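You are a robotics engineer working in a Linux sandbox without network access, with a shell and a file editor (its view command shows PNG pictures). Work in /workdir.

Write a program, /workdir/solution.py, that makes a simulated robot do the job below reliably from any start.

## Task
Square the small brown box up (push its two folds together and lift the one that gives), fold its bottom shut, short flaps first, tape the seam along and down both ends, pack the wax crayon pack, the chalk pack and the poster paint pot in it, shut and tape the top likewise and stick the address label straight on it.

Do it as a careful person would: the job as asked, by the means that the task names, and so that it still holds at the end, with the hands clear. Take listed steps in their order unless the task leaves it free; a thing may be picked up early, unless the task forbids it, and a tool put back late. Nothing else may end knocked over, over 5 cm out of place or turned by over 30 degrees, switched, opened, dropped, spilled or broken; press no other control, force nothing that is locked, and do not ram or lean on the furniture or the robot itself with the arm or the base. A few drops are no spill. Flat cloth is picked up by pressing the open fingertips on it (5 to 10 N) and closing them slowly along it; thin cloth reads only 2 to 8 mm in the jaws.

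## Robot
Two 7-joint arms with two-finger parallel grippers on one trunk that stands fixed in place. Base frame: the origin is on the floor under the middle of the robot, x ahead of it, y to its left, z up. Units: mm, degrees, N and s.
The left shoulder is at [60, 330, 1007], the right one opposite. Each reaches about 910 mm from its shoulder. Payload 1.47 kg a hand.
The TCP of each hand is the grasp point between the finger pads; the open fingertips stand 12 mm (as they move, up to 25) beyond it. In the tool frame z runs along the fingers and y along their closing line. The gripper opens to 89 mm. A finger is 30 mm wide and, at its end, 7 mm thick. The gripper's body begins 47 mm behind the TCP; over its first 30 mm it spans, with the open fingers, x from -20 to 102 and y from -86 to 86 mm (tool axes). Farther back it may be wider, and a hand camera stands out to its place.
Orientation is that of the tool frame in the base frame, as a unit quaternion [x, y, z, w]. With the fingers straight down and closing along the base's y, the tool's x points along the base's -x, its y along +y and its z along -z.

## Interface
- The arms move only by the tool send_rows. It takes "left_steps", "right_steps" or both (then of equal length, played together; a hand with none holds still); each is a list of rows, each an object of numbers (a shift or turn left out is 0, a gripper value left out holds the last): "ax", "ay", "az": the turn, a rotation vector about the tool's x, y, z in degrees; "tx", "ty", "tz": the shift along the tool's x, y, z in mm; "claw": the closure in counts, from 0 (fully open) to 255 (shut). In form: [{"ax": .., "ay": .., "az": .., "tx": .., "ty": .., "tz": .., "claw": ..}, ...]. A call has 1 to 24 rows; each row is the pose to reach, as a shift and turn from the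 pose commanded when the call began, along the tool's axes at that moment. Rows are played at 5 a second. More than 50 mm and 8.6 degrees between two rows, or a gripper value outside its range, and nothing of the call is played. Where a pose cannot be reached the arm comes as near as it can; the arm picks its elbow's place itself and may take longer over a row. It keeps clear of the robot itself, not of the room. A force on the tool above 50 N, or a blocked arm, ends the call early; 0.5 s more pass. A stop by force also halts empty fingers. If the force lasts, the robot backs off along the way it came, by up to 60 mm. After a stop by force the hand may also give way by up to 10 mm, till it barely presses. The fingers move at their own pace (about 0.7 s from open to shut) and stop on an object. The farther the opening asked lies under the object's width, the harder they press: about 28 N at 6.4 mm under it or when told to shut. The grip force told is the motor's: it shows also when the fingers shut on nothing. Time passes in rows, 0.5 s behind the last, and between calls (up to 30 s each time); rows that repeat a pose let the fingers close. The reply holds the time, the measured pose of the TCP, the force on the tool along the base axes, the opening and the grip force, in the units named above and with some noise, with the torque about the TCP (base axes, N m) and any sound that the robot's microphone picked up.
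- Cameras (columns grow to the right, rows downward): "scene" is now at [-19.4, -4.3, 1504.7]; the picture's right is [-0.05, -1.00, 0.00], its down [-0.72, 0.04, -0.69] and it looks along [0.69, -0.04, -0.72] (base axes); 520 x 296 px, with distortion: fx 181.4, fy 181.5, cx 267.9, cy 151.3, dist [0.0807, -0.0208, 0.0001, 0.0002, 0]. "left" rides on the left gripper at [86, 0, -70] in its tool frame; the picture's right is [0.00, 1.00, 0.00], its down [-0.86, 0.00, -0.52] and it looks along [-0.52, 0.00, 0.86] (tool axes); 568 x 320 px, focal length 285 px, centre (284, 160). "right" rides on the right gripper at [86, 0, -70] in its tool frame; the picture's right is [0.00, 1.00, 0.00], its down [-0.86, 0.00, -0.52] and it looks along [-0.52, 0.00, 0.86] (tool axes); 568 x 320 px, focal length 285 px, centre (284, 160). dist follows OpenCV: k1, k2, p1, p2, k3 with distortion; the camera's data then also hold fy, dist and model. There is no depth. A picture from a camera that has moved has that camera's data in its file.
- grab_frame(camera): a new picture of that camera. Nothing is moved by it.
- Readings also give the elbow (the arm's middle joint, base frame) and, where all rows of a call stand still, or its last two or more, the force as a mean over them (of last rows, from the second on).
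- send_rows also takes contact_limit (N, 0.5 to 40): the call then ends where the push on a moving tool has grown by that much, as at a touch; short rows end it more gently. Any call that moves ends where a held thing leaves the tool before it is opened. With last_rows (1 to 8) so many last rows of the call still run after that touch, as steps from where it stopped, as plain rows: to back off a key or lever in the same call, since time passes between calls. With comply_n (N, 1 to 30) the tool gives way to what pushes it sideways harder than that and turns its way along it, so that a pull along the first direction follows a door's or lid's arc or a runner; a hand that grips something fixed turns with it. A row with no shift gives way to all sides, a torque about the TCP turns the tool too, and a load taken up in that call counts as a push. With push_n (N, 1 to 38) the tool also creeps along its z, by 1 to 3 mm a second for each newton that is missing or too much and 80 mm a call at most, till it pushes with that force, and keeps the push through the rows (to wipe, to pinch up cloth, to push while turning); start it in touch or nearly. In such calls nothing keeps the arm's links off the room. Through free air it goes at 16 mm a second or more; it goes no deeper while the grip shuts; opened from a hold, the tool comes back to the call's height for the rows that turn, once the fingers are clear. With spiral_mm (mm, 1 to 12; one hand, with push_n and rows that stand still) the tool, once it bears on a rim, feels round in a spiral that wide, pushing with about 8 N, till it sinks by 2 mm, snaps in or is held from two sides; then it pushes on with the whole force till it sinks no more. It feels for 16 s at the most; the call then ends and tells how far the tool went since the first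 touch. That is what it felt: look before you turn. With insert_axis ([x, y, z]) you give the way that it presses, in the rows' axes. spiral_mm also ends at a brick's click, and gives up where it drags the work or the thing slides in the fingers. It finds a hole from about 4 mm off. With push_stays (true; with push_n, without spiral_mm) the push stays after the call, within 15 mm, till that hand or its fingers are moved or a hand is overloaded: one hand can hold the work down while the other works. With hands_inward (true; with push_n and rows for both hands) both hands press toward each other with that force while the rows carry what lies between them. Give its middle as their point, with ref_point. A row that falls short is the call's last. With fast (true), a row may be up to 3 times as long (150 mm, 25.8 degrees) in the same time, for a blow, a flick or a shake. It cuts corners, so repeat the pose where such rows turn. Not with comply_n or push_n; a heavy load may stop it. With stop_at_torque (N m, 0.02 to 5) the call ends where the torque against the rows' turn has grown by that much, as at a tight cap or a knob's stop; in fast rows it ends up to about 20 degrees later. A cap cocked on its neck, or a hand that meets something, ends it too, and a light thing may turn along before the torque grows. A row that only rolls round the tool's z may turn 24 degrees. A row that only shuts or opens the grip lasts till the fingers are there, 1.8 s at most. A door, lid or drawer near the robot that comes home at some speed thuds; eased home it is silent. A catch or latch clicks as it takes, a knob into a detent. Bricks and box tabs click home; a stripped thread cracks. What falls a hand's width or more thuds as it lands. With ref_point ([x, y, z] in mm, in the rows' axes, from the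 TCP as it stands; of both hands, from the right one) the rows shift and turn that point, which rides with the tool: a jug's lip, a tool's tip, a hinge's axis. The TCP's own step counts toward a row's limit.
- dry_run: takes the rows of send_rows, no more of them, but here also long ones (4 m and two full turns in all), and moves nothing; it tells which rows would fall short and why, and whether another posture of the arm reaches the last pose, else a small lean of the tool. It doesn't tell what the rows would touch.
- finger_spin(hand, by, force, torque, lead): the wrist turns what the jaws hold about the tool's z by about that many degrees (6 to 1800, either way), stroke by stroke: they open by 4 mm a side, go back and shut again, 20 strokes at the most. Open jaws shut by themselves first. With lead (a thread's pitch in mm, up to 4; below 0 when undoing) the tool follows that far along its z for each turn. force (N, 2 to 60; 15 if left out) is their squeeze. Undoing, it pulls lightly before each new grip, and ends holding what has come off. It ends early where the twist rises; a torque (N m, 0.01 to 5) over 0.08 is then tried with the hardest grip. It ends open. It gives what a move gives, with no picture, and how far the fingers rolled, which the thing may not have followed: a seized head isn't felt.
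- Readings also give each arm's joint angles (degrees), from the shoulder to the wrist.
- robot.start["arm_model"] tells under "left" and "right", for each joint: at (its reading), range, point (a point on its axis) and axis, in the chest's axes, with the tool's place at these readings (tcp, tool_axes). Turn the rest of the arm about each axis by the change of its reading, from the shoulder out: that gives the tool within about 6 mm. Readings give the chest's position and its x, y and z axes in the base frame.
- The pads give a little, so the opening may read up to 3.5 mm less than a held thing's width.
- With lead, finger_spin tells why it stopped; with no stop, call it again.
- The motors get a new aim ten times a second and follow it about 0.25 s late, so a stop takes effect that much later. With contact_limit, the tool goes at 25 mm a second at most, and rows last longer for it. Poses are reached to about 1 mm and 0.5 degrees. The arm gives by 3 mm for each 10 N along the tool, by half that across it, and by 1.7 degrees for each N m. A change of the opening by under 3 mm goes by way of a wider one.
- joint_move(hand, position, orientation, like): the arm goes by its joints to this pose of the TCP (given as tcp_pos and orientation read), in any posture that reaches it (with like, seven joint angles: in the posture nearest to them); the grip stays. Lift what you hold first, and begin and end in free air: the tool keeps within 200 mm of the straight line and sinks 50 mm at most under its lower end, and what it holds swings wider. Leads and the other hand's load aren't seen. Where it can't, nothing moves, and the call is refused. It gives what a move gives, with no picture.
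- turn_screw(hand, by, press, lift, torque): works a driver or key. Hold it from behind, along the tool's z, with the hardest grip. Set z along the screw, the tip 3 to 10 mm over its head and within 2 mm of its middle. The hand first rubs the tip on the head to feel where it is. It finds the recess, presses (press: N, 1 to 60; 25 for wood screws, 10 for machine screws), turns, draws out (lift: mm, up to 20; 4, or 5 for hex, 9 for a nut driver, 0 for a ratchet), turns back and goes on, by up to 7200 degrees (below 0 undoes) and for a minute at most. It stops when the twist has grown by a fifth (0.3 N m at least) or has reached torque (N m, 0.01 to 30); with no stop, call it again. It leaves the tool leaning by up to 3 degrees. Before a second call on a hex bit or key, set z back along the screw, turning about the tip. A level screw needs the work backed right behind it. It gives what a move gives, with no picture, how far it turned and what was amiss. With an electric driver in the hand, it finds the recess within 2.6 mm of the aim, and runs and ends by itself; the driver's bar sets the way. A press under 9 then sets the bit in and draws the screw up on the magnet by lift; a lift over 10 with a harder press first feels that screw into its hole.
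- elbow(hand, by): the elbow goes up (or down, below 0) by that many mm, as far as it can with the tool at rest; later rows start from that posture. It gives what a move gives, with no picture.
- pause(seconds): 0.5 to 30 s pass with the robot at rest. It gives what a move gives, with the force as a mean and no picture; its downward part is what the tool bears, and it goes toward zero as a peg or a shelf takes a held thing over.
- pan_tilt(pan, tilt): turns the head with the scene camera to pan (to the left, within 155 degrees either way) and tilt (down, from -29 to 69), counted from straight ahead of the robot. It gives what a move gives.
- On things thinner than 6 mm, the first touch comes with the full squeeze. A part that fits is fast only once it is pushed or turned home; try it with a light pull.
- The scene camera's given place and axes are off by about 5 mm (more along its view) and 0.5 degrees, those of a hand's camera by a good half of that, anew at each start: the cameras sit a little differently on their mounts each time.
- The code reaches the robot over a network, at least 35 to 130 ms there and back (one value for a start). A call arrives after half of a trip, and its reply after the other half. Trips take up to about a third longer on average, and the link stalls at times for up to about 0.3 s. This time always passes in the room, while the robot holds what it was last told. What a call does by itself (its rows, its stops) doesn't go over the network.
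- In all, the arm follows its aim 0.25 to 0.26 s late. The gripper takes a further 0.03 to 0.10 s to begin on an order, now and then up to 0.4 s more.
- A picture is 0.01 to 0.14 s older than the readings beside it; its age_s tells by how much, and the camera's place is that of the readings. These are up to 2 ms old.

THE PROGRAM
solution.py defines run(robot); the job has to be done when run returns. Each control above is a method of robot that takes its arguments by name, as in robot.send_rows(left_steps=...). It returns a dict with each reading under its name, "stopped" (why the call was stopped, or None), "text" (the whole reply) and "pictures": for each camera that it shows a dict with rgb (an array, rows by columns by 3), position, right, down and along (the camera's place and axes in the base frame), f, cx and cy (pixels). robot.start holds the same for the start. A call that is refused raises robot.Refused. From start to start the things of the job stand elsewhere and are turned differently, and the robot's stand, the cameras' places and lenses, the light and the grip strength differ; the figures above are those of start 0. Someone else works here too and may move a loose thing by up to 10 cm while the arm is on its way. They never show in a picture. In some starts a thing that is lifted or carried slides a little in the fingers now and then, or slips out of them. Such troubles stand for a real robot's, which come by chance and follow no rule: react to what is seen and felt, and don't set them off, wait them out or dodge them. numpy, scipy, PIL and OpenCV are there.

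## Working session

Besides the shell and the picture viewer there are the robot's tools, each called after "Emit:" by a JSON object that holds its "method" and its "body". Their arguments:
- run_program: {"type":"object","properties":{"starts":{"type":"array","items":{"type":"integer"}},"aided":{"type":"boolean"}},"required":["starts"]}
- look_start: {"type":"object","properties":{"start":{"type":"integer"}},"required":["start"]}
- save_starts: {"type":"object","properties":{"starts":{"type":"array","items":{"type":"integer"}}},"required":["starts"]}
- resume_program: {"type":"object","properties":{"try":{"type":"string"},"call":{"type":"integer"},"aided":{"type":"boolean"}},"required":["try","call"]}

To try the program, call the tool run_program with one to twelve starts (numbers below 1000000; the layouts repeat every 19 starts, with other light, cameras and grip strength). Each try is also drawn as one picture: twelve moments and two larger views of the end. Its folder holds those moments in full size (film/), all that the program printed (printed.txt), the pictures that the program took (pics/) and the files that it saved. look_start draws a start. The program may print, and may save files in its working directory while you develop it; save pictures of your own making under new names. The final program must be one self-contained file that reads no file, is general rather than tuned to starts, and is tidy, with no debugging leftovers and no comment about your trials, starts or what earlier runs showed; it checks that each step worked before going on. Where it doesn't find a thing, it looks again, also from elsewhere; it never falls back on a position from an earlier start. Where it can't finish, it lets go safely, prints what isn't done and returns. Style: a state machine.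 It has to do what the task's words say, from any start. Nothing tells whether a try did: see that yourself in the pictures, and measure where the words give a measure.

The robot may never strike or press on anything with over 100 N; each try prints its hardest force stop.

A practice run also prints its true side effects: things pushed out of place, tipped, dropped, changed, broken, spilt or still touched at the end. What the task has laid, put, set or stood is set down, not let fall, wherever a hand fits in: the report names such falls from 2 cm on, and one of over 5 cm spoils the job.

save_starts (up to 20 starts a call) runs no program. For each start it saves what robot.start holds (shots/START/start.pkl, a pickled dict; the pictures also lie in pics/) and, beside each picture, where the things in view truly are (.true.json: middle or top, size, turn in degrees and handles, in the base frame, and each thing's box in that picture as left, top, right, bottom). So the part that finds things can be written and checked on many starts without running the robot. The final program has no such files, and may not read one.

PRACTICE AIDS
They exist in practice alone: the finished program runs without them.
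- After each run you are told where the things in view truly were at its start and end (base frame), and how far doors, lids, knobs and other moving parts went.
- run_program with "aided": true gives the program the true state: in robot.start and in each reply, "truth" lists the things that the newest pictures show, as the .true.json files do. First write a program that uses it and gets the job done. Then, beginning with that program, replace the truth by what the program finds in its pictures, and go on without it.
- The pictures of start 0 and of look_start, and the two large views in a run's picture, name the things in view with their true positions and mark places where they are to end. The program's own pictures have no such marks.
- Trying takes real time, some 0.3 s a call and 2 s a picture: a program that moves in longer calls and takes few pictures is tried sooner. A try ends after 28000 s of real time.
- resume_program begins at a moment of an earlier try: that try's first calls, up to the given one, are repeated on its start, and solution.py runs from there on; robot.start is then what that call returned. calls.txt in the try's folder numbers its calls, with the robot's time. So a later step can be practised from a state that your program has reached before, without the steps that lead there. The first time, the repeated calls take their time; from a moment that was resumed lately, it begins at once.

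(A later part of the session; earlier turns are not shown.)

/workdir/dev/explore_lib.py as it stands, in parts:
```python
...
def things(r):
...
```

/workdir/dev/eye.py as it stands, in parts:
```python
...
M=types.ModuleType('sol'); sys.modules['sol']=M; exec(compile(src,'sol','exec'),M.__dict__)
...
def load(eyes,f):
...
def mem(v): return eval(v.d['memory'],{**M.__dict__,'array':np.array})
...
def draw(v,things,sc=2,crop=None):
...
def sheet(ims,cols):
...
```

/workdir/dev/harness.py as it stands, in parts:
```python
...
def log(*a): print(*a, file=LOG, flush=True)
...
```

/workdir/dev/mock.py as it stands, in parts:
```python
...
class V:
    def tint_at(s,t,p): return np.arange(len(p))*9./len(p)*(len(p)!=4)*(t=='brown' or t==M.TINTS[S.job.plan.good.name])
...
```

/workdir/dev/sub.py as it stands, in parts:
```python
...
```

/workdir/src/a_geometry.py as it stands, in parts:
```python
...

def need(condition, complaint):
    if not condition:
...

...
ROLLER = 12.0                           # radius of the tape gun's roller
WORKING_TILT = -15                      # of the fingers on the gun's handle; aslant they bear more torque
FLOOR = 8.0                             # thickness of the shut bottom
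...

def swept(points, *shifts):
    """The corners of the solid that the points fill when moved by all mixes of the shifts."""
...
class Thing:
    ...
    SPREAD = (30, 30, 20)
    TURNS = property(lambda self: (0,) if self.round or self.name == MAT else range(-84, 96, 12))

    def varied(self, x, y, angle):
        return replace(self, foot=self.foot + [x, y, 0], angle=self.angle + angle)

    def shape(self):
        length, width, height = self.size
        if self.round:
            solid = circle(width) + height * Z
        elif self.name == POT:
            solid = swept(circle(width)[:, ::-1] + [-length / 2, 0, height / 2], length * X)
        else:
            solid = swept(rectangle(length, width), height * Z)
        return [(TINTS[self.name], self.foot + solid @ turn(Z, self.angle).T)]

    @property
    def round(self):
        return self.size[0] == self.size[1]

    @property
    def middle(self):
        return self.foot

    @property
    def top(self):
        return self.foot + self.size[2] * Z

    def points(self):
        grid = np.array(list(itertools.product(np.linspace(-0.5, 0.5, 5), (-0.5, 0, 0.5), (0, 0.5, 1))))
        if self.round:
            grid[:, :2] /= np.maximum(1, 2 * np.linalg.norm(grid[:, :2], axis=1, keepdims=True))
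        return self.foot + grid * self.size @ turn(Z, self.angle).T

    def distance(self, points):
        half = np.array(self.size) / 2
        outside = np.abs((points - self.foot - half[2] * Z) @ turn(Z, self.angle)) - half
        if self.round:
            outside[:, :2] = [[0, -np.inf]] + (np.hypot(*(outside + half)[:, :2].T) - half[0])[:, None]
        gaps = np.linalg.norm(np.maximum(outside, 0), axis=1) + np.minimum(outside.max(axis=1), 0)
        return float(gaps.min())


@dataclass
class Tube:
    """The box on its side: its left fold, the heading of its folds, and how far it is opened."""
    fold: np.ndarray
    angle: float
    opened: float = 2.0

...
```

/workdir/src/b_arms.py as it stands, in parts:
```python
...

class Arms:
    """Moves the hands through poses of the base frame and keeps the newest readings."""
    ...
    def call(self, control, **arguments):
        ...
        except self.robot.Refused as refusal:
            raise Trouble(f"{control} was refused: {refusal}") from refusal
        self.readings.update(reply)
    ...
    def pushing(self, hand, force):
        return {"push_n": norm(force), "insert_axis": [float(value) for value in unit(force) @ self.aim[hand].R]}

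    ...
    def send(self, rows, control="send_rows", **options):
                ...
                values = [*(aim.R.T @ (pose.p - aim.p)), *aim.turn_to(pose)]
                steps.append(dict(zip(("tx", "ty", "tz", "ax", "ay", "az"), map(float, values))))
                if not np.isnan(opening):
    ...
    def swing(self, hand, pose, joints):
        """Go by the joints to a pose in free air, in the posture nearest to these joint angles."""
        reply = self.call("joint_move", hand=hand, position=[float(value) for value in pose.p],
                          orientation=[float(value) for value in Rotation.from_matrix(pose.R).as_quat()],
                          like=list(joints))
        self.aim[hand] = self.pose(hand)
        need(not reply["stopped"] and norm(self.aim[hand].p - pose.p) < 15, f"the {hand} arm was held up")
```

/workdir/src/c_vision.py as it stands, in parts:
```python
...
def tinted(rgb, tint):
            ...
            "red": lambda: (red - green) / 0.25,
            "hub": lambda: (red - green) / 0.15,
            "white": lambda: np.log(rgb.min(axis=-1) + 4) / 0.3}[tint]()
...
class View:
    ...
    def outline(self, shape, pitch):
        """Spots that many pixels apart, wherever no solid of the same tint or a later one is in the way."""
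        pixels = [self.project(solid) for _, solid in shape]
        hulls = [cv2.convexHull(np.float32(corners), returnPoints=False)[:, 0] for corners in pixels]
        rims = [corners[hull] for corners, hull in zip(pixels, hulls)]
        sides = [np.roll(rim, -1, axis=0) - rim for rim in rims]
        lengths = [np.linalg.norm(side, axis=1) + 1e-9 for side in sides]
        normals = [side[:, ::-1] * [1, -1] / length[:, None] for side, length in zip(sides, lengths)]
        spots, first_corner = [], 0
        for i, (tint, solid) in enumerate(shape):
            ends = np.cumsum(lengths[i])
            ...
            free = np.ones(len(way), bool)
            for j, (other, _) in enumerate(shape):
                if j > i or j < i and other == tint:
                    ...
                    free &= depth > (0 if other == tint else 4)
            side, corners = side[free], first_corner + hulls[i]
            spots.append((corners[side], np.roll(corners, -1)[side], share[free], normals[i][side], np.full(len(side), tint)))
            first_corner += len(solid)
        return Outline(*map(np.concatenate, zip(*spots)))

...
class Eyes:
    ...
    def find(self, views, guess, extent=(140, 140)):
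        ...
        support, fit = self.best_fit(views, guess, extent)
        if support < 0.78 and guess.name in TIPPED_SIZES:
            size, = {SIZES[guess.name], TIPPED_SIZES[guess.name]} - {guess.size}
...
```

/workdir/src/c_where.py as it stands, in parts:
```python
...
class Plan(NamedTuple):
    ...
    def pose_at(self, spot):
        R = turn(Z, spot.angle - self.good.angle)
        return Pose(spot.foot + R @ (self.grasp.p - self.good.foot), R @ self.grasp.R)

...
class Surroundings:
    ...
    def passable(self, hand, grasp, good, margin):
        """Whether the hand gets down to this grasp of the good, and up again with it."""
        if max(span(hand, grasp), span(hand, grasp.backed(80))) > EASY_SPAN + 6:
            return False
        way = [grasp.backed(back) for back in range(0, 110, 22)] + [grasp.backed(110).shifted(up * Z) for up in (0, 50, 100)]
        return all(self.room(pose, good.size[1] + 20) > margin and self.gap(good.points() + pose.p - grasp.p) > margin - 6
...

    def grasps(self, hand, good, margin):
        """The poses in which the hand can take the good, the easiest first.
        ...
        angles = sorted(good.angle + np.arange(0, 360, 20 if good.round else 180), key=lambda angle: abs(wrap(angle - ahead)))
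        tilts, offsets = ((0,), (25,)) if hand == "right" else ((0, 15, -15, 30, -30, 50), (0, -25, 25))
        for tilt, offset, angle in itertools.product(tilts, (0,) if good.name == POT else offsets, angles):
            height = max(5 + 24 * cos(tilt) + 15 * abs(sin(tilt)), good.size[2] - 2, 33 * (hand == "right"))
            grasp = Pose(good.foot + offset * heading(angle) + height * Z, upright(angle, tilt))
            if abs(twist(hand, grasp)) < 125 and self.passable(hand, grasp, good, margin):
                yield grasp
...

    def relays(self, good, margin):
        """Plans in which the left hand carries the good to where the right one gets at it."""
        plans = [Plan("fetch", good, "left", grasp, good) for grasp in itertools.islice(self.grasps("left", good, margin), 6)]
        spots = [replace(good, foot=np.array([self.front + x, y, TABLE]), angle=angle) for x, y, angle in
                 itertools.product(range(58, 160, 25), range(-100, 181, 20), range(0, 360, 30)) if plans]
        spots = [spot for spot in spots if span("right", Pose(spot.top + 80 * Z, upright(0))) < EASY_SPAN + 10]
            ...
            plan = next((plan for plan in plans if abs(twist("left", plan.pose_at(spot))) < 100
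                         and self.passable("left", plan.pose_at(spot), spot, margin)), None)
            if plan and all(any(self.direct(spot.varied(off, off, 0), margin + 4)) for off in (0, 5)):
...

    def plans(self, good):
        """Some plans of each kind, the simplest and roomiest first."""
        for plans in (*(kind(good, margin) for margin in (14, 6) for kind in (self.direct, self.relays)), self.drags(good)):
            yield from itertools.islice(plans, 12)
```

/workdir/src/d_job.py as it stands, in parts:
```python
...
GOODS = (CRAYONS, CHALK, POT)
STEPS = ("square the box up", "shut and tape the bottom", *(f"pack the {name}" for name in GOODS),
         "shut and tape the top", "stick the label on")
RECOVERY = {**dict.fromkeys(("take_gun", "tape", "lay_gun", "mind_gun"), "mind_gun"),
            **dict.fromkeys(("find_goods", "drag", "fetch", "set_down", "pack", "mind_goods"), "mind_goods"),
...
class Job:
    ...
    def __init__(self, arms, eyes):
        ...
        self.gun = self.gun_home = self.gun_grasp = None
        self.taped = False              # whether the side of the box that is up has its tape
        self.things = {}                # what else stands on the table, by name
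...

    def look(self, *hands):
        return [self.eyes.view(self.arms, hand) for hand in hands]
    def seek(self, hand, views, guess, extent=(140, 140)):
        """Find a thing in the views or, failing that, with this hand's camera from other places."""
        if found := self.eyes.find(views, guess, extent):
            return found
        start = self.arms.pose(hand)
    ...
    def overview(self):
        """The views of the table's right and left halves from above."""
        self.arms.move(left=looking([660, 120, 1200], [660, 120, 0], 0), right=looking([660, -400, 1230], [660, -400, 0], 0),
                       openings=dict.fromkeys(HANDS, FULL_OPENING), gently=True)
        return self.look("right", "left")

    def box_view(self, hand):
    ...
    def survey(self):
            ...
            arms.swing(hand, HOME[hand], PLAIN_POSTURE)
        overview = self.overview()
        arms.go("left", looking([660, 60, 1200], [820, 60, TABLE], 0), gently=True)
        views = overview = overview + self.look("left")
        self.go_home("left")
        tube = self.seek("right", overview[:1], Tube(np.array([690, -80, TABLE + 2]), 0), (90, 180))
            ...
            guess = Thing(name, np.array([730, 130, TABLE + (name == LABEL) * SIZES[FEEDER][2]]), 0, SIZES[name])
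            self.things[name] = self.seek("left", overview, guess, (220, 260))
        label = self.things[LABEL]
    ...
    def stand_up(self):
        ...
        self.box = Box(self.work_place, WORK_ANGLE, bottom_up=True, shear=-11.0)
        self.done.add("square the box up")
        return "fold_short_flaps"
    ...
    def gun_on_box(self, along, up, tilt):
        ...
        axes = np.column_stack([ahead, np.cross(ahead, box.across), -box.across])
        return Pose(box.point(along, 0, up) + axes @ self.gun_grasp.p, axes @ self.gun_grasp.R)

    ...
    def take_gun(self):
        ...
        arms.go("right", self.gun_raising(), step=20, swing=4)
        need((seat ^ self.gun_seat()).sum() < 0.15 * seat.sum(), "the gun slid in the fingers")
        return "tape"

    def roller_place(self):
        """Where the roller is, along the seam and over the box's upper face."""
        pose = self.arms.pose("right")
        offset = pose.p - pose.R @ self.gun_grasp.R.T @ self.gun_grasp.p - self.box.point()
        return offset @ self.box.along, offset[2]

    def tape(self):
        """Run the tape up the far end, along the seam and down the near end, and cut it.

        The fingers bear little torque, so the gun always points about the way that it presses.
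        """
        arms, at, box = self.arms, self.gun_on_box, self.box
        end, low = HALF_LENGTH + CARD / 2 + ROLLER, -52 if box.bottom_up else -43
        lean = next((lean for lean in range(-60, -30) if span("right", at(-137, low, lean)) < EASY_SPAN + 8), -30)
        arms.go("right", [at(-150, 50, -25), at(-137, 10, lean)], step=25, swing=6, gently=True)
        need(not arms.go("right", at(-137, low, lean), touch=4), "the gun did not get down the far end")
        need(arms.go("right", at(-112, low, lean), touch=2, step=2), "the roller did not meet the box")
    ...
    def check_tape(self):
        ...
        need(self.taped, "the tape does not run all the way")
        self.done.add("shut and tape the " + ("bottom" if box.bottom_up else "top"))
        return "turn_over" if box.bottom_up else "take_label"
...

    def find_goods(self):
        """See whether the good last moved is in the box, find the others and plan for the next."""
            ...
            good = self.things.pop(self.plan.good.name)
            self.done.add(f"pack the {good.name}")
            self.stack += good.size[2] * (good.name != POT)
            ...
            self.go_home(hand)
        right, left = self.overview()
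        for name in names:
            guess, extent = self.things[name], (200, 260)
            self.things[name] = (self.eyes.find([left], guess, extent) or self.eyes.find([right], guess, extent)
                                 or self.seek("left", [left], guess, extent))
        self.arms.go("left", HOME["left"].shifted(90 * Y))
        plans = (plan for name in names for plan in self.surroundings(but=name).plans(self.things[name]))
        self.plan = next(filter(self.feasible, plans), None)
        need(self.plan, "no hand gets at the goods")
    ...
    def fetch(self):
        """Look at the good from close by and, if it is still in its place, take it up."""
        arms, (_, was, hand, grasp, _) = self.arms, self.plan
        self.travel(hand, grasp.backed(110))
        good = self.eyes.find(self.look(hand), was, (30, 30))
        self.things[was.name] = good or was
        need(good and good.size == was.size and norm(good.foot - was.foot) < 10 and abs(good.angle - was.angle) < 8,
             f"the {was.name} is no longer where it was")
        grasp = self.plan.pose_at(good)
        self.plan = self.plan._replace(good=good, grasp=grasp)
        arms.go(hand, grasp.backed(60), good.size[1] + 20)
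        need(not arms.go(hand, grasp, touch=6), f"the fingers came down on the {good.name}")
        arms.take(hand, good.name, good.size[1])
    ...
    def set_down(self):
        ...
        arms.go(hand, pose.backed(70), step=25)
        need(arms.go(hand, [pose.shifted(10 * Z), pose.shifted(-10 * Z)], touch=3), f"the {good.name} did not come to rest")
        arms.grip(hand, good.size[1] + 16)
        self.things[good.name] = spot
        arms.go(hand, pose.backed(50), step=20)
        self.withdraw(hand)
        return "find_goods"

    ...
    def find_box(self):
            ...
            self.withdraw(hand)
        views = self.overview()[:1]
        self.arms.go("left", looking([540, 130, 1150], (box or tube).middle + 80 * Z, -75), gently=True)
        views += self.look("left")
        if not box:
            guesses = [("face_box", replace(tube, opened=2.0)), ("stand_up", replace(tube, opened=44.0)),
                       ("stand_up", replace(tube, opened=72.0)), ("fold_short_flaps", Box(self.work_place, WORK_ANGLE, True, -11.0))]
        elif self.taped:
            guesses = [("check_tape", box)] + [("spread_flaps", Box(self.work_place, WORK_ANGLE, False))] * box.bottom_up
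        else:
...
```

View /workdir/m.png

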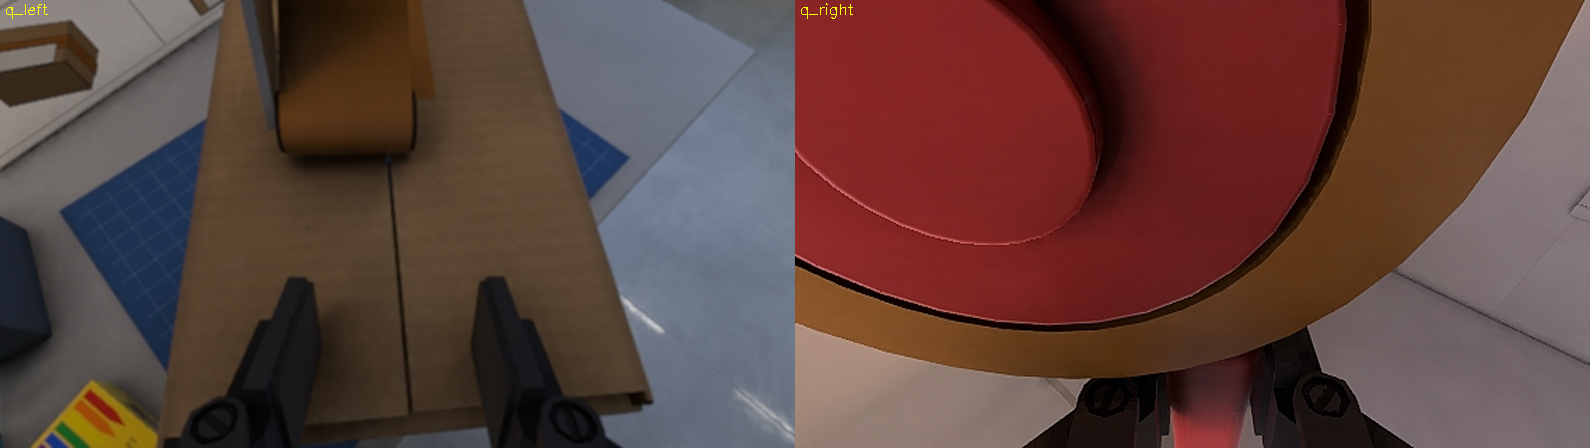

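```bash
cd /workdir && ls runs/069_start108 | grep -E "mem_.*_tape|take_gun_r.png" | head -6 | tr '\n' ' '; m=$(ls runs/069_start108/mem_*[0-9]_tape.txt | head -1); dev/py dev/build.py --resume $m --stop lay_gun --peek tape:left,right:0
```

```text
mem_116_tape.txt mem_153_check_tape.txt mem_206_tape.txt mem_243_check_tape.txt mem_524_tape.txt mem_572_check_tape.txt built 1844 lines
```

Emit:
{"method": "resume_program", "body": {"try": "069_start108", "call": 116, "aided": true}}

```text
start 108: the program ran to its end; ended at 375 s after 90 calls; force stops 0; side effects: parcel gun is still touched; picture: runs/071_start108/film.png
truly, at the start (base frame, mm): small brown box middle [660.0, -202.0, 734.0], turned -88.0 degrees; wax crayon pack middle [671.0, -2.0, 741.0], turned 104.0 degrees; small brown box inside top [615.0, -203.0, 810.0], turned -88.0 degrees; chalk pack middle [711.0, 86.0, 748.0], turned -102.0 degrees; poster paint pot middle [874.0, 241.0, 758.0], turned -100.0 degrees; address label middle [845.0, 47.0, 805.0], turned -102.0 degrees; small brown box back bottom flap middle [577.0, -355.0, 743.0], turned to 0.0 degrees (shut 90.0, open 0.0); small brown box front bottom flap middle [571.0, -205.0, 734.0], turned to 0.0 degrees (shut 90.0, open 0.0); small brown box left bottom flap middle [574.0, -170.0, 740.0], turned to 0.0 degrees (shut 90.0, open 0.0); small brown box back wall middle [666.0, -351.0, 743.0], turned to 178.0 degrees (shut 90.0, open 0.0); small brown box left wall middle [659.0, -167.0, 740.0], turned to 2.0 degrees (shut 90.0, open 0.0); small brown box back top flap middle [755.0, -348.0, 743.0], turned to 0.0 degrees (shut 90.0, open 0.0); small brown box front top flap middle [749.0, -198.0,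 734.0], turned to 0.0 degrees (shut 90.0, open 0.0); small brown box left top flap middle [743.0, -163.0, 740.0], turned to 0.0 degrees (shut 90.0, open 0.0); red tape gun middle [731.0, -536.0, 759.0], turned 9.0 degrees; label feeder middle [846.0, 46.0, 767.0], turned -102.0 degrees
truly, at the end (base frame, mm): small brown box middle [598.0, -283.0, 858.0], turned -39.0 degrees; wax crayon pack middle [671.0, -2.0, 741.0], turned 104.0 degrees; small brown box inside top [646.0, -223.0, 903.0], turned -39.0 degrees; chalk pack middle [711.0, 86.0, 748.0], turned -102.0 degrees; poster paint pot middle [874.0, 241.0, 758.0], turned -100.0 degrees; address label middle [845.0, 47.0, 805.0], turned -102.0 degrees; red tape gun middle [664.0, -235.0, 1139.0], turned -30.0 degrees; small brown box back bottom flap middle [670.0, -192.0, 909.0], turned to 90.3 degrees (shut 90.0, open 0.0); small brown box left bottom flap middle [589.0, -176.0, 905.0], turned to 90.0 degrees (shut 90.0, open 0.0); small brown box back wall middle [694.0, -163.0, 858.0], turned to 89.8 degrees (shut 90.0, open 0.0); small brown box front bottom flap middle [622.0, -253.0, 909.0], turned to 90.2 degrees (shut 90.0, open 0.0); small brown box left wall middle [559.0, -152.0, 858.0], turned to 90.2 degrees (shut 90.0, open 0.0); small brown box right bottom flap middle [703.0, -269.0, 905.0], turned to 90.0 degrees (shut 90.0, open 0.0); small brown box back top flap middle [693.0, -163.0, 770.0], turned to 1.0 degrees (shut 90.0, open 0.0); small brown box right wall middle [733.0, -293.0, 858.0], turned to 90.2 degrees (shut 90.0, open 0.0); small brown box left top flap middle [559.0, -152.0, 774.0], turned to -0.0 degrees (shut 90.0, open 0.0)
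truly, parts that move: small brown box back bottom flap turns from 90 (shut) to 0 (open) degrees: 0 at the start, -2.1 to 90.3 on the way, 90.3 at the end; small brown box front bottom flap turns from 90 (shut) to 0 (open) degrees: 0 at the start, 0 to 90.3 on the way, 90.2 at the end; small brown box left bottom flap turns from 90 (shut) to 0 (open) degrees: 0 at the start, 0 to 97.9 on the way, 90 at the end; small brown box back wall turns from 90 (shut) to 0 (open) degrees: 178 at the start, 48.2 to 178 on the way, 89.8 at the end; small brown box left wall turns from 90 (shut) to 0 (open) degrees: 2 at the start, 2 to 131.8 on the way, 90.2 at the end; small brown box back top flap turns from 90 (shut) to 0 (open) degrees: 0 at the start, -1.2 to 1.5 on the way, 1 at the end; small brown box front top flap turns from 90 (shut) to 0 (open) degrees: 0 at the start, -0.3 to 1.8 on the way, 1.8 at the end; small brown box left top flap turns from 90 (shut) to 0 (open) degrees: 0 at the start, 0 to 0 on the way, -0 at the end
HALT lay_gun 206
```

```bash
cd /workdir && dev/py dev/t4.py 071; awk '/^[0-9]+ L/{n=$1} /roller/{printf "%s:%s,%s ", n,$2,$3}' runs/071_start108/log.txt; echo; cat > dev/t5.py <<'EOF'
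# shift of the red hub in the right picture during taping
import sys,glob,cv2,numpy as np
def m(f):
    b,g,r=cv2.split(cv2.blur(np.float32(cv2.imread(f)),(3,3))); return r-g>2*np.abs(g-b)+15
def low(f):
    k=m(f)[:250,150:260]; return np.mean([np.nonzero(c)[0].max() for c in k.T if c.any()])
def right(f):
    k=m(f)[5:60,:]; return np.mean([np.nonzero(c)[0].max() for c in k if c.any()])
for f in sys.argv[1:]: print(f.split('/')[-1][:4],'%.0f,%.0f'%(low(f),right(f)),end=' | ')
EOF
dev/py dev/t5.py runs/069_start108/v11[0-9]_take_gun_r.png runs/071_start108/p*_right.png;  dev/py dev/mont.py m.png 4 0.75 $(ls runs/071_start108/p*_left.png | sed -n '4,11p')
```

```text
117:s-179.5,h14.0 120:s-136.4,h11.0 123:s-136.7,h-51.7 126:s-128.8,h-51.9 129:s-121.1,h-3.4 132:s-122.4,h15.1 135:s-106.9,h18.4 138:s-107.0,h6.8 141:s-0.7,h11.4 144:s0.9,h11.6 147:s0.9,h11.5 150:s0.9,h11.5 153:s-0.1,h11.5 156:s0.2,h11.9 159:s0.8,h11.8 162:s58.2,h10.9 165:s113.4,h5.9 168:s118.7,h11.7 171:s129.7,h-5.3 174:s121.3,h-5.5 177:s119.5,h-54.2 180:s119.6,h-57.1 183:s121.4,h-55.7 186:s119.0,h-57.6 189:s118.8,h-57.0 192:s119.0,h-56.9 195:s119.9,h-57.3 198:s151.2,h-56.3 201:s-0.2,h80.0 204:s0.0,h79.4 
v113 248,426 | v116 248,416 | p118 227,566 | p121 226,401 | p124 226,404 | p127 226,402 | p130 228,397 | p133 228,394 | p136 228,567 | p139 228,567 | p142 229,567 | p145 229,567 | p148 229,567 | p151 229,567 | p154 229,551 | p157 229,548 | p160 229,553 | p163 232,507 | p166 232,468 | p169 233,431 | p172 233,401 | p175 234,403 | p178 238,411 | p181 238,411 | p184 238,411 | p187 238,415 | p190 238,427 | p193 238,440 | p196 238,414 | p199 238,432 | p202 239,451 | p205 239,454 | 
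```

View /workdir/m.png

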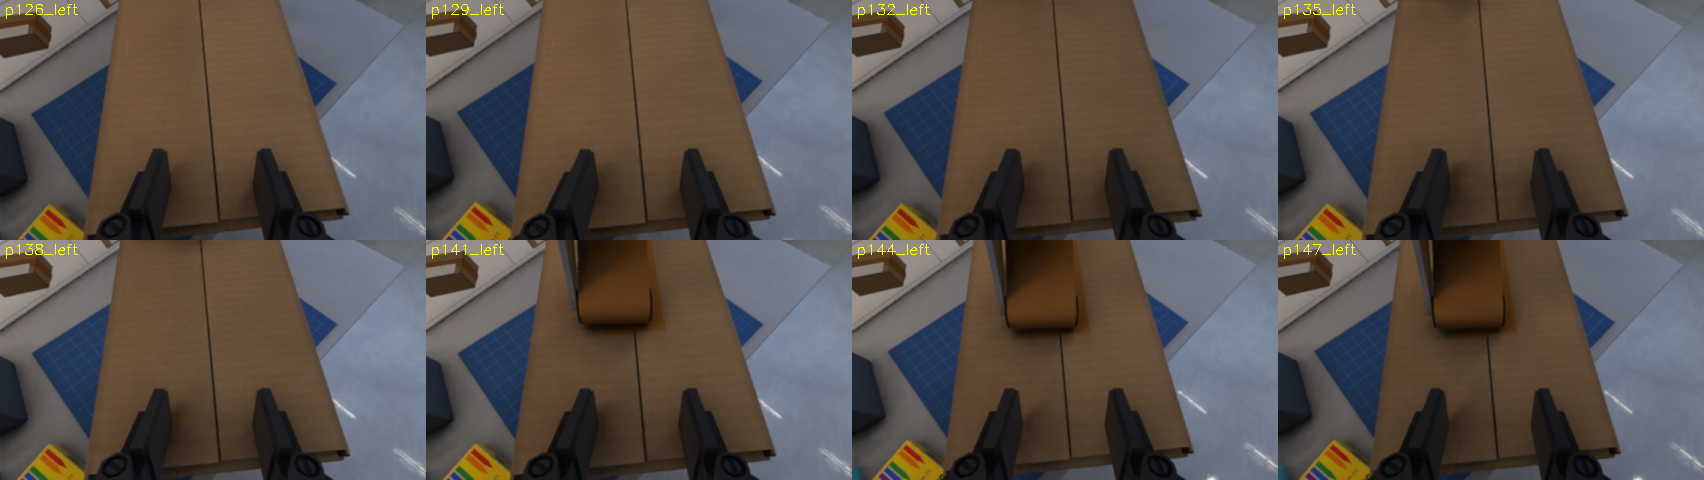

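```bash
cd /workdir && cat > dev/p1.py <<'EOF'
from eye import *
e=M.Eyes(); v=load(e,'/workdir/runs/069_start110/v367_fetch_l.png'); e.mounts[:]=mem(v)['mounts']
t=v.truth[M.POT]; print(t)
c=np.array(t['centre'],float)
for a in (55,):
    d=M.heading(a); s=np.arange(-34,35,2)
    print(s); print(v.tint_at('red',[c+k*d+23*Z for k in s])); print(v.tint_at('white',[c+k*d+23*Z for k in s]))
im=cv2.imread(v.file)[60:170,230:350]; cv2.imwrite('/workdir/m.png',cv2.resize(im,None,fx=5,fy=5,interpolation=cv2.INTER_CUBIC))
EOF
dev/py dev/p1.py
```

```text
{'name': 'poster paint pot', 'centre': [724.0, 249.0, 754.0], 'size': [48.0, 48.0, 56.0], 'yaw': -35.0, 'tilt': 88, 'foot_top_z': [720.0, 788.0]}
[-34 -32 -30 -28 -26 -24 -22 -20 -18 -16 -14 -12 -10  -8  -6  -4  -2   0   2   4   6   8  10  12  14  16  18  20  22  24  26  28  30  32  34]
[0.1 0.1 0.1 0.5 1.7 1.8 1.8 1.3 0.1 0.1 0.1 0.1 0.1 0.1 0.1 0.1 0.1 0.1 0.1 0.1 0.2 1.4 1.9 1.9 1.9 0.8 0.1 0.1 0.1 0.1 0.1 0.1 0.1 0.1 0.1]
[15.6 15.5 15.4 14.8 12.7 12.6 12.6 13.8 17.3 17.3 17.3 17.3 17.3 17.3 17.3 17.  17.1 17.1 16.5 17.3 17.3 13.5 12.4 12.4 12.4 15.3 17.3 17.3 17.3 17.2 17.2 16.1 14.5 14.7 14.8]
```

View /workdir/m.png

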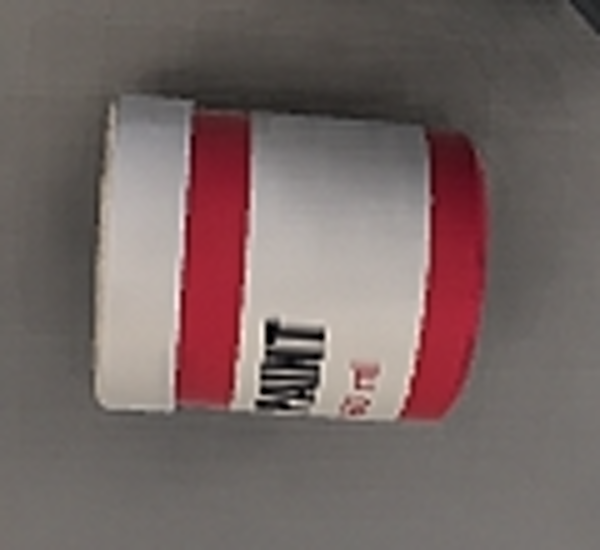

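```bash
cd /workdir && cp -r src src_069 && cat > dev/e1.py <<'EOF'
from sub import sub
sub('/workdir/src/a_geometry.py',[
('''    TURNS = property(lambda self: (0,) if self.round or self.name == MAT else range(-84, 96, 12))

    def varied(self, x, y, angle):
        return replace(self, foot=self.foot + [x, y, 0], angle=self.angle + angle)

    def shape(self):
        length, width, height = self.size
        if self.round:
            solid = circle(width) + height * Z
        elif self.name == POT:
            solid = swept(circle(width)[:, ::-1] + [-length / 2, 0, height / 2], length * X)
        else:
            solid = swept(rectangle(length, width), height * Z)
        return [(TINTS[self.name], self.foot + solid @ turn(Z, self.angle).T)]

    @property
    def round(self):
        return self.size[0] == self.size[1]

    @property
    def middle(self):
        return self.foot
''','''
    @property
    def TURNS(self):
        return (0,) if self.round or self.name == MAT else range(-84, 276 if self.lying else 96, 12)

    def varied(self, x, y, angle):
        return replace(self, foot=self.foot + [x, y, 0], angle=self.angle + angle)

    def shape(self):
        length, width, height = self.size
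        if self.lying:
            faces = [*band(45, -28, -19.5), *band(45, 7, 16), circle(45)[::-1] - 28 * Z]
            return [("paint", self.middle + face @ self.axes.T) for face in faces]
        solid = circle(width) + height * Z if self.round else swept(rectangle(length, width), height * Z)
        return [(TINTS[self.name], self.foot + solid @ self.axes.T)]

    @property
    def round(self):
        return self.size[0] == self.size[1]

    @property
    def lying(self):
        """Whether this is the pot on its side; its lid is then toward the heading."""
        return self.name == POT and not self.round

    @property
    def axes(self):
        return turn(Z, self.angle) @ turn(Y, 90 * self.lying)

    @property
    def middle(self):
        return self.foot + self.size[2] / 2 * Z
'''),
('''        grid = np.array(list(itertools.product(np.linspace(-0.5, 0.5, 5), (-0.5, 0, 0.5), (0, 0.5, 1))))
        if self.round:
            grid[:, :2] /= np.maximum(1, 2 * np.linalg.norm(grid[:, :2], axis=1, keepdims=True))
        return self.foot + grid * self.size @ turn(Z, self.angle).T
''','''        """Points all round its lower and upper rims."""
        corners = rectangle(1, 1)
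        rim = circle(1) if self.round else np.vstack(np.linspace(corners, np.roll(corners, 1, axis=0), 12, endpoint=False))
        return self.foot + swept(rim, Z) * self.size @ turn(Z, self.angle).T
'''),
('''        outside = np.abs((points - self.foot - half[2] * Z) @ turn(Z, self.angle)) - half''','''        outside = np.abs((points - self.middle) @ turn(Z, self.angle)) - half'''),
('''def swept(points''','''def band(diameter, low, high):
    """The flat faces of a band round the z axis, with their corners anticlockwise from outside."""
    rim = circle(diameter)[::2]
    return [np.array([a + low * Z, b + low * Z, b + high * Z, a + high * Z]) for a, b in zip(rim, np.roll(rim, -1, axis=0))]


def swept(points'''),
])
sub('/workdir/src/c_vision.py',[
('''            "hub": lambda''','''            "paint": lambda: (red - green) / 0.25,
            "hub": lambda'''),
('''        """Spots that many pixels apart, wherever no solid of the same tint or a later one is in the way."""
        pixels = [self.project(solid) for _, solid in shape]
''','''        """Spots that many pixels apart, wherever no solid of the same tint or a later one is in the way.

        A face of paint shows only from its outer side.
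        """
        pixels = [self.project(solid) for _, solid in shape]
        shown = [(i, tint) for i, (tint, _) in enumerate(shape)
                 if tint != "paint" or cv2.contourArea(np.float32(pixels[i]), oriented=True) < 0]
'''),
('''        spots, first_corner = [], 0
        for i, (tint, solid) in enumerate(shape):''','''        spots, first_corners = [], np.cumsum([0, *map(len, pixels)])
        for i, tint in shown:'''),
('''            for j, (other, _) in enumerate(shape):''','''            for j, other in shown:'''),
('''first_corner + hulls[i]''','''first_corners[i] + hulls[i]'''),
('''            first_corner += len(solid)
''',''),
('''        if support < 0.78 and guess.name in TIPPED_SIZES:''','''        if support < 0.9 and guess.name in TIPPED_SIZES:'''),
])
sub('/workdir/src/b_arms.py',[
('''            raise Trouble(f"{control} was refused: {refusal}") from refusal''','''            raise Refusal(f"{control} was refused: {refusal}") from refusal'''),
('''        """Go by the joints to a pose in free air, in the posture nearest to these joint angles."""
        reply = self.call("joint_move", hand=hand, position=[float(value) for value in pose.p],
                          orientation=[float(value) for value in Rotation.from_matrix(pose.R).as_quat()],
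                          like=list(joints))
''','''        """Go by the joints to a pose in free air, in the posture nearest to these joint angles.

        Where the arm finds no way there in one go, it changes its posture in stages.
        """
        try:
            self.joint_move(hand, pose, joints)
        except Refusal:
            for stage in np.linspace(self.readings[hand + "_joint angles"], joints, 4)[:-1]:
                with contextlib.suppress(Refusal):
                    self.joint_move(hand, pose, stage)
            self.joint_move(hand, pose, joints)

    def joint_move(self, hand, pose, joints):
        reply = self.call("joint_move", hand=hand, position=floats(pose.p), like=floats(joints),
                          orientation=floats(Rotation.from_matrix(pose.R).as_quat()))
'''),
('''[float(value) for value in unit(force) @ self.aim[hand].R]''','''floats(unit(force) @ self.aim[hand].R)'''),
('''map(float, values)''','''floats(values)'''),
('''class Arms:''','''def floats(values):
    return [float(value) for value in values]


class Arms:'''),
])
sub('/workdir/src/a_geometry.py',[('''def need(condition''','''class Refusal(Trouble):
    """The robot refused a call."""


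def need(condition''')])
sub('/workdir/src/c_where.py',[
('''        R = turn(Z, spot.angle - self.good.angle)
        return Pose(spot.foot + R @ (self.grasp.p - self.good.foot), R @ self.grasp.R)''','''        R = spot.axes @ self.good.axes.T
        return Pose(spot.middle + R @ (self.grasp.p - self.good.middle), R @ self.grasp.R)'''),
('''        if max(span(hand, grasp), span(hand, grasp.backed(80))) > EASY_SPAN + 6:''','''        if grasp.R[2, 2] > -cos(65) or max(span(hand, grasp), span(hand, grasp.backed(80))) > EASY_SPAN + 6:'''),
('''        way = [grasp.backed(back) for back in range(0, 110, 22)]''','''        way = [grasp.backed(back) for back in (0, 11, 22, 33, 44, 66, 88)]'''),
('''        tilts, offsets = ((0,), (25,)) if hand == "right" else ((0, 15, -15, 30, -30, 50), (0, -25, 25))
        for tilt, offset, angle in itertools.product(tilts, (0,) if good.name == POT else offsets, angles):
            height = max(5 + 24 * cos(tilt) + 15 * abs(sin(tilt)), good.size[2] - 2, 33 * (hand == "right"))
            grasp = Pose(good.foot + offset * heading(angle) + height * Z, upright(angle, tilt))
''','''        tilts, offsets = ((0,), (25,)) if hand == "right" else (tilts, (0, -25, 25))
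        foot, lowest = (good.foot + 7 * heading(good.angle), 31) if good.lying else (good.foot, good.size[2] - 2)
        for tilt, offset, angle in itertools.product(tilts, (0,) if good.name == POT else offsets, angles):
            height = max(5 + 24 * cos(tilt) + 15 * abs(sin(tilt)), lowest, 33 * (hand == "right"))
            grasp = Pose(foot + offset * heading(angle) + height * Z, upright(angle, tilt))
'''),
('''    def grasps(self, hand, good, margin):''','''    def grasps(self, hand, good, margin, tilts=(0, 15, -15, 30, -30, 50)):'''),
('''    def relays(self, good, margin):
        """Plans in which the left hand carries the good to where the right one gets at it."""
        plans = [Plan("fetch", good, "left", grasp, good) for grasp in itertools.islice(self.grasps("left", good, margin), 6)]
        spots = [replace(good, foot=np.array([self.front + x, y, TABLE]), angle=angle) for x, y, angle in
''','''    def relays(self, good, margin, righting=False):
        """Plans in which the left hand carries the good to where the right one gets at it.

        Righting, it stands the lying pot up on the way.
        """
        grasps = self.grasps("left", good, margin, (-30, 60)) if righting else self.grasps("left", good, margin)
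        plans = [Plan("fetch", good, "left", grasp, good) for grasp in itertools.islice(grasps, 6)]
        size = SIZES[POT] if righting else good.size
        spots = [Thing(good.name, np.array([self.front + x, y, TABLE]), angle, size) for x, y, angle in
'''),
('''self.passable("left", plan.pose_at(spot), spot, margin)), None)''','''self.passable("left", plan.pose_at(spot), spot, max(margin, 12))), None)'''),
('''    def plans(self, good):
        """Some plans of each kind, the simplest and roomiest first."""
        for plans in (*(kind(good, margin) for margin in (14, 6) for kind in (self.direct, self.relays)), self.drags(good)):
            yield from itertools.islice(plans, 12)''','''    def plans(self, good, margin):
        """Some plans that keep the margin round the hand, the best first; with no margin, drags."""
        if margin:
            kinds = [self.relays(good, margin, righting=True)] * good.lying + [self.direct(good, margin), self.relays(good, margin)]
        else:
            kinds = [self.drags(good)]
        for plans in kinds:
            yield from itertools.islice(plans, 12)'''),
])
sub('/workdir/src/d_job.py',[
('''        """The views of the table's right and left halves from above."""
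        self.arms.move(left=looking([660, 120, 1200], [660, 120, 0], 0), right=looking([660, -400, 1230], [660, -400, 0], 0),
                       openings=dict.fromkeys(HANDS, FULL_OPENING), gently=True)
        return self.look("right", "left")
''','''        """A view of the table's right half from above, and two of its left half."""
        self.arms.move(left=looking([595, 60, 1200], [595, 60, 0], 0), right=looking([660, -400, 1230], [660, -400, 0], 0),
                       openings=dict.fromkeys(HANDS, FULL_OPENING), gently=True)
        views = self.look("right", "left")
        self.arms.go("left", looking([680, 170, 1200], [780, 140, TABLE], 0), gently=True)
        return views + self.look("left")
'''),
('''        overview = self.overview()
        arms.go("left", looking([660, 60, 1200], [820, 60, TABLE], 0), gently=True)
        views = overview = overview + self.look("left")
''','''        views = overview = self.overview()
'''),
('''    def look(self, *hands):''','''    def achieve(self, step):
        self.done.add(step)
        self.setbacks.clear()

    def look(self, *hands):'''),
('''self.done.add("square the box up")''','''self.achieve("square the box up")'''),
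('''self.done.add("shut and''','''self.achieve("shut and'''),
('''self.done.add(f"pack''','''self.achieve(f"pack'''),
('''        right, left = self.overview()
        for name in names:
            guess, extent = self.things[name], (200, 260)
            self.things[name] = (self.eyes.find([left], guess, extent) or self.eyes.find([right], guess, extent)
                                 or self.seek("left", [left], guess, extent))
        self.arms.go("left", HOME["left"].shifted(90 * Y))
        plans = (plan for name in names for plan in self.surroundings(but=name).plans(self.things[name]))
''','''        views = self.overview()
        goods = ([good for name in names if (good := self.spot_good(views, name))]
                 or [self.seek("left", [], self.things[names[0]], GOODS_EXTENT)])
        self.things.update({good.name: good for good in goods})
        self.arms.go("left", HOME["left"].shifted(90 * Y))
        plans = (plan for margin in (14, 6, None) for good in goods
                 for plan in self.surroundings(but=good.name).plans(good, margin))
'''),
('''    def find_goods(self):''','''    def spot_good(self, overview, name):
        """The good as the overview shows it on the table, or None; one of the views may have it hidden."""
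        right, near, far = overview
        for views in ([near, far], [near], [far], [right]):
            good = self.eyes.find(views, self.things[name], GOODS_EXTENT)
            if good and min(thing.distance(good.top[None]) for thing in (self.box.blocks()[0], self.things[FEEDER])) > 10:
                return good
        return None

    def find_goods(self):'''),
('''        if found := self.eyes.find(views, guess, extent):
            return found''','''        if views and (found := self.eyes.find(views, guess, extent)):
            return found'''),
('''guess, (220, 260))''','''guess, GOODS_EXTENT)'''),
('''STEPS = (''','''GOODS_EXTENT = (220, 260)                                    # how far around a guess the goods are sought
STEPS = ('''),
('''        """Look at the good from close by and, if it is still in its place, take it up."""
        arms, (_, was, hand, grasp, _) = self.arms, self.plan
        self.travel(hand, grasp.backed(110))
        good = self.eyes.find(self.look(hand), was, (30, 30))
        self.things[was.name] = good or was
        need(good and good.size == was.size and norm(good.foot - was.foot) < 10 and abs(good.angle - was.angle) < 8,
             f"the {was.name} is no longer where it was")
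        grasp = self.plan.pose_at(good)
        self.plan = self.plan._replace(good=good, grasp=grasp)
        arms.go(hand, grasp.backed(60), good.size[1] + 20)
        need(''','''        """Take the good up, looking twice on the way down whether it is still in its place."""
        arms, (_, good, hand, grasp, _) = self.arms, self.plan
        self.travel(hand, grasp.backed(110))
        for back in (55, 45):
            was, good = good, self.eyes.find(self.look(hand), good, (30, 30))
            need(good and good.size == was.size and norm(good.foot - was.foot) < 25 and abs(good.angle - was.angle) < 15,
                 f"the {was.name} is no longer where it was")
            grasp = self.plan.pose_at(good)
            self.things[good.name], self.plan = good, self.plan._replace(good=good, grasp=grasp)
            need(self.surroundings(but=good.name).room(grasp, good.size[1] + 20) > 1, f"the {good.name} is hemmed in")
            arms.go(hand, grasp.backed(back), FULL_OPENING if back > 50 else good.size[1] + 20)
        need('''),
('''f"the {good.name} did not come to rest")
        arms.grip(hand, good.size[1] + 16)''','''f"the {good.name} did not come to rest")
        if arms.pose(hand).p[2] > pose.p[2] + 18 and spot is not good:
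            arms.go(hand, pose.backed(80), step=15)
            self.plan = self.plan._replace(spot=good)
            raise Trouble(f"the {good.name} came down on something")
        arms.grip(hand, good.size[1] + 16)'''),
('''"the gun slid in the fingers")
        return "tape"
''','''"the gun slid in the fingers")
        return "aim_gun"

    def aim_gun(self):
        """Show the roller to the left camera; the grey plate beside it tells how far the gun has sagged."""
        box, strip = self.box, np.arange(0.0, 60.0)
        self.arms.go("right", [self.gun_on_box(0, 80, 10), self.gun_on_box(0, 26, -5)], step=25, swing=6, gently=True)
        for _ in range(3):
            self.arms.go("right", self.gun_on_box(0, 26, -5))
            view, = self.look("left")
            tints = view.tint_at("brown", [box.point(8, across, 28) for across in strip])
            sag = strip[np.argmax(tints < tints[:10].mean() / 2)] - TAPE_WIDTH / 2
            log("EXP sag", sag, np.round(tints[::4], 1))
            need(abs(sag) < 22, "the roller is not over the seam")
            self.gun_grasp = self.gun_grasp.shifted(sag * Z)
            if abs(sag) < 4:
                break
        return "tape"
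'''),
('''        arms.go("right", [at(-150, 50, -25), at(-137, 10, lean)], step=25, swing=6, gently=True)''','''        arms.go("right", [at(-30, 45, -5), at(-150, 50, -25), at(-137, 10, lean)], step=25, swing=6, gently=True)'''),
('''("take_gun", "tape", "lay_gun", "mind_gun")''','''("take_gun", "aim_gun", "tape", "lay_gun", "mind_gun")'''),
])
sub('/workdir/src/a_geometry.py',[('''WORKING_TILT =''','''TAPE_WIDTH = 48.0
WORKING_TILT =''')])
EOF
dev/py dev/e1.py && cat > dev/p2.py <<'EOF'
from eye import *
ims=[]
for n in ('v363_find_goods_l','v367_fetch_l','v385_find_goods_l','v389_fetch_l'):
    e=M.Eyes(); v=load(e,f'/workdir/runs/069_start110/{n}.png'); e.mounts[:]=mem(v)['mounts']
    g=M.Thing(M.POT,np.array([708,245,730.]),13,M.SIZES[M.POT]); t0=time.time()
    f=e.find([v],g,(220,260) if 'find' in n else (30,30)); print(n,f,f and e.support([v],f),'%.1f s'%(time.time()-t0),v.truth[M.POT]['centre'])
    ims.append(draw(v,[f],3 if 'find' in n else 2,True))
sheet(ims[:2],2)
EOF
dev/py dev/p2.py
```

```text
v363_find_goods_l Thing(name='poster paint pot', foot=array([723.9, 249.9, 730. ]), angle=np.float64(56.93142629717114), size=(56, 48, 48)) 0.868421052631579 0.2 s [724.0, 249.0, 754.0]
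v367_fetch_l Thing(name='poster paint pot', foot=array([723.4, 249.4, 730. ]), angle=np.float64(58.642963538662656), size=(56, 48, 48)) 0.9833333333333333 0.6 s [724.0, 249.0, 754.0]
v385_find_goods_l Thing(name='poster paint pot', foot=array([723.7, 250.2, 730. ]), angle=np.float64(56.71226776831038), size=(56, 48, 48)) 0.8947368421052632 0.2 s [724.0, 249.0, 754.0]
v389_fetch_l Thing(name='poster paint pot', foot=array([723.4, 249.5, 730. ]), angle=np.float64(58.53833543555906), size=(56, 48, 48)) 0.9508196721311475 0.6 s [724.0, 249.0, 754.0]
```

View /workdir/m.png

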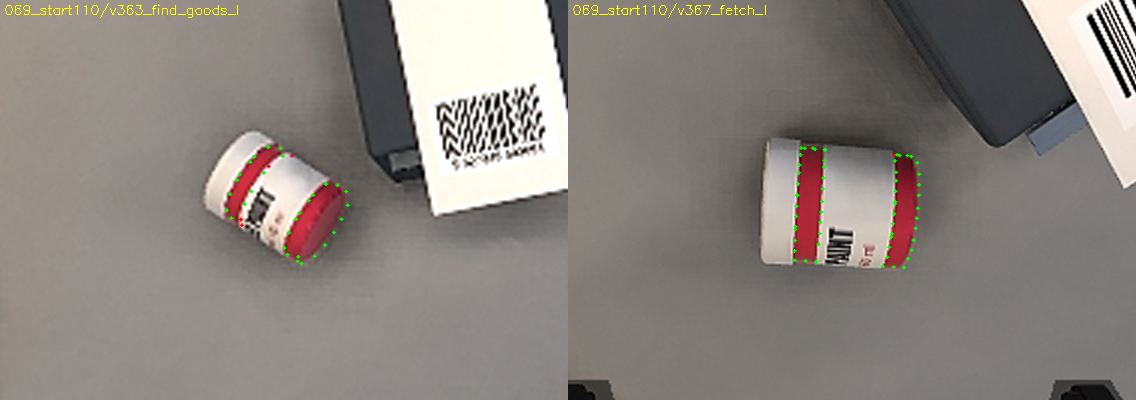

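```bash
cd /workdir && cat > dev/e2.py <<'EOF'
from sub import sub
sub('/workdir/src/d_job.py',[
('''FULL_OPENING if back > 50 else good.size[1] + 20)''','''good.size[1] + 20)'''),
('''            self.gun_grasp = self.gun_grasp.shifted(sag * Z)
''','''            self.sag += sag
'''),
('''        return Pose(box.point(along, 0, up) + axes @ self.gun_grasp.p''','''        return Pose(box.point(along, -self.sag, up) + axes @ self.gun_grasp.p'''),
('''        box, strip = self.box, np.arange(0.0, 60.0)
''','''        box, strip, self.sag = self.box, np.arange(0.0, 60.0), 0.0
'''),
('''        self.taped = False      ''','''        self.sag = 0.0                  # how far the held gun's roller hangs aside
        self.taped = False      '''),
])
EOF
dev/py dev/e2.py && dev/py dev/build.py --resume runs/069_start110/mem_353_find_goods.txt
```

```text
built 1931 lines
```

Emit:
{"method": "resume_program", "body": {"try": "069_start110", "call": 353, "aided": true}}

```text
start 110: the program ran to its end; ended at 945 s after 119 calls; force stops 0; side effects: none; picture: runs/072_start110/film.png
truly, at the start (base frame, mm): small brown box middle [661.0, -113.0, 734.0], turned -86.0 degrees; wax crayon pack middle [584.0, 280.0, 741.0], turned -85.0 degrees; small brown box inside top [616.0, -116.0, 810.0], turned -86.0 degrees; chalk pack middle [609.0, 134.0, 748.0], turned 157.0 degrees; poster paint pot middle [708.0, 299.0, 758.0], turned -108.0 degrees; address label middle [796.0, 143.0, 805.0], turned -79.0 degrees; small brown box left bottom flap middle [574.0, -83.0, 740.0], turned to 0.0 degrees (shut 90.0, open 0.0); small brown box front bottom flap middle [572.0, -119.0, 734.0], turned to 0.0 degrees (shut 90.0, open 0.0); small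 brown box back bottom flap middle [582.0, -268.0, 743.0], turned to 0.0 degrees (shut 90.0, open 0.0); small brown box left wall middle [659.0, -78.0, 740.0], turned to 2.0 degrees (shut 90.0, open 0.0); small brown box back wall middle [671.0, -262.0, 743.0], turned to 178.0 degrees (shut 90.0, open 0.0); small brown box left top flap middle [743.0, -72.0, 740.0], turned to 0.0 degrees (shut 90.0, open 0.0); small brown box front top flap middle [750.0, -107.0, 734.0], turned to 0.0 degrees (shut 90.0, open 0.0); small brown box back top flap middle [759.0, -257.0, 743.0], turned to 0.0 degrees (shut 90.0, open 0.0); label feeder middle [797.0, 144.0, 767.0], turned -79.0 degrees
truly, at the end (base frame, mm): small brown box middle [677.0, -133.0, 784.0], turned -37.0 degrees; chalk pack middle [593.0, -178.0, 779.0], turned 83.0 degrees; poster paint pot middle [740.0, 280.0, 753.0], turned -33.0 degrees; address label middle [796.0, 143.0, 805.0], turned -79.0 degrees; small brown box back top flap middle [580.0, -259.0, 873.0], turned to -9.1 degrees (shut 90.0, open 0.0); small brown box back wall middle [584.0, -254.0, 784.0], turned to 89.7 degrees (shut 90.0, open 0.0); small brown box right top flap middle [720.0, -261.0, 869.0], turned to 0.0 degrees (shut 90.0, open 0.0); red tape gun middle [698.0, -437.0, 759.0], turned 14.0 degrees; small brown box left top flap middle [550.0, -133.0, 868.0], turned to 16.7 degrees (shut 90.0, open 0.0); label feeder middle [797.0, 144.0, 767.0], turned -79.0 degrees; small brown box right wall middle [720.0, -261.0, 784.0], turned to 90.3 degrees (shut 90.0, open 0.0); small brown box back bottom flap middle [607.0, -224.0, 734.0], turned to 90.1 degrees (shut 90.0, open 0.0); small brown box front top flap middle [681.0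, -127.0, 873.0], turned to -9.8 degrees (shut 90.0, open 0.0)
truly, parts that move: small brown box left bottom flap turns from 90 (shut) to 0 (open) degrees: 0 at the start, 0 to 99.4 on the way, 89.8 at the end; small brown box front bottom flap turns from 90 (shut) to 0 (open) degrees: 0 at the start, 0 to 90.3 on the way, 90.1 at the end; small brown box back bottom flap turns from 90 (shut) to 0 (open) degrees: 0 at the start, -2 to 90.3 on the way, 90.1 at the end; small brown box left wall turns from 90 (shut) to 0 (open) degrees: 2 at the start, 2 to 131.7 on the way, 90.3 at the end; small brown box back wall turns from 90 (shut) to 0 (open) degrees: 178 at the start, 48.3 to 178 on the way, 89.7 at the end; small brown box left top flap turns from 90 (shut) to 0 (open) degrees: 0 at the start, 0 to 34.8 on the way, 16.7 at the end; small brown box front top flap turns from 90 (shut) to 0 (open) degrees: 0 at the start, -26.5 to 1.9 on the way, -9.8 at the end; small brown box back top flap turns from 90 (shut) to 0 (open) degrees: 0 at the start, -24.7 to 4.1 on the way, -9.1 at the end
@394 fetch: the poster paint pot is no longer where it was
@420 fetch: the poster paint pot is no longer where it was
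@446 fetch: the poster paint pot is no longer where it was
Not done: pack the poster paint pot; shut and tape the top; stick the label on
END None 472
```

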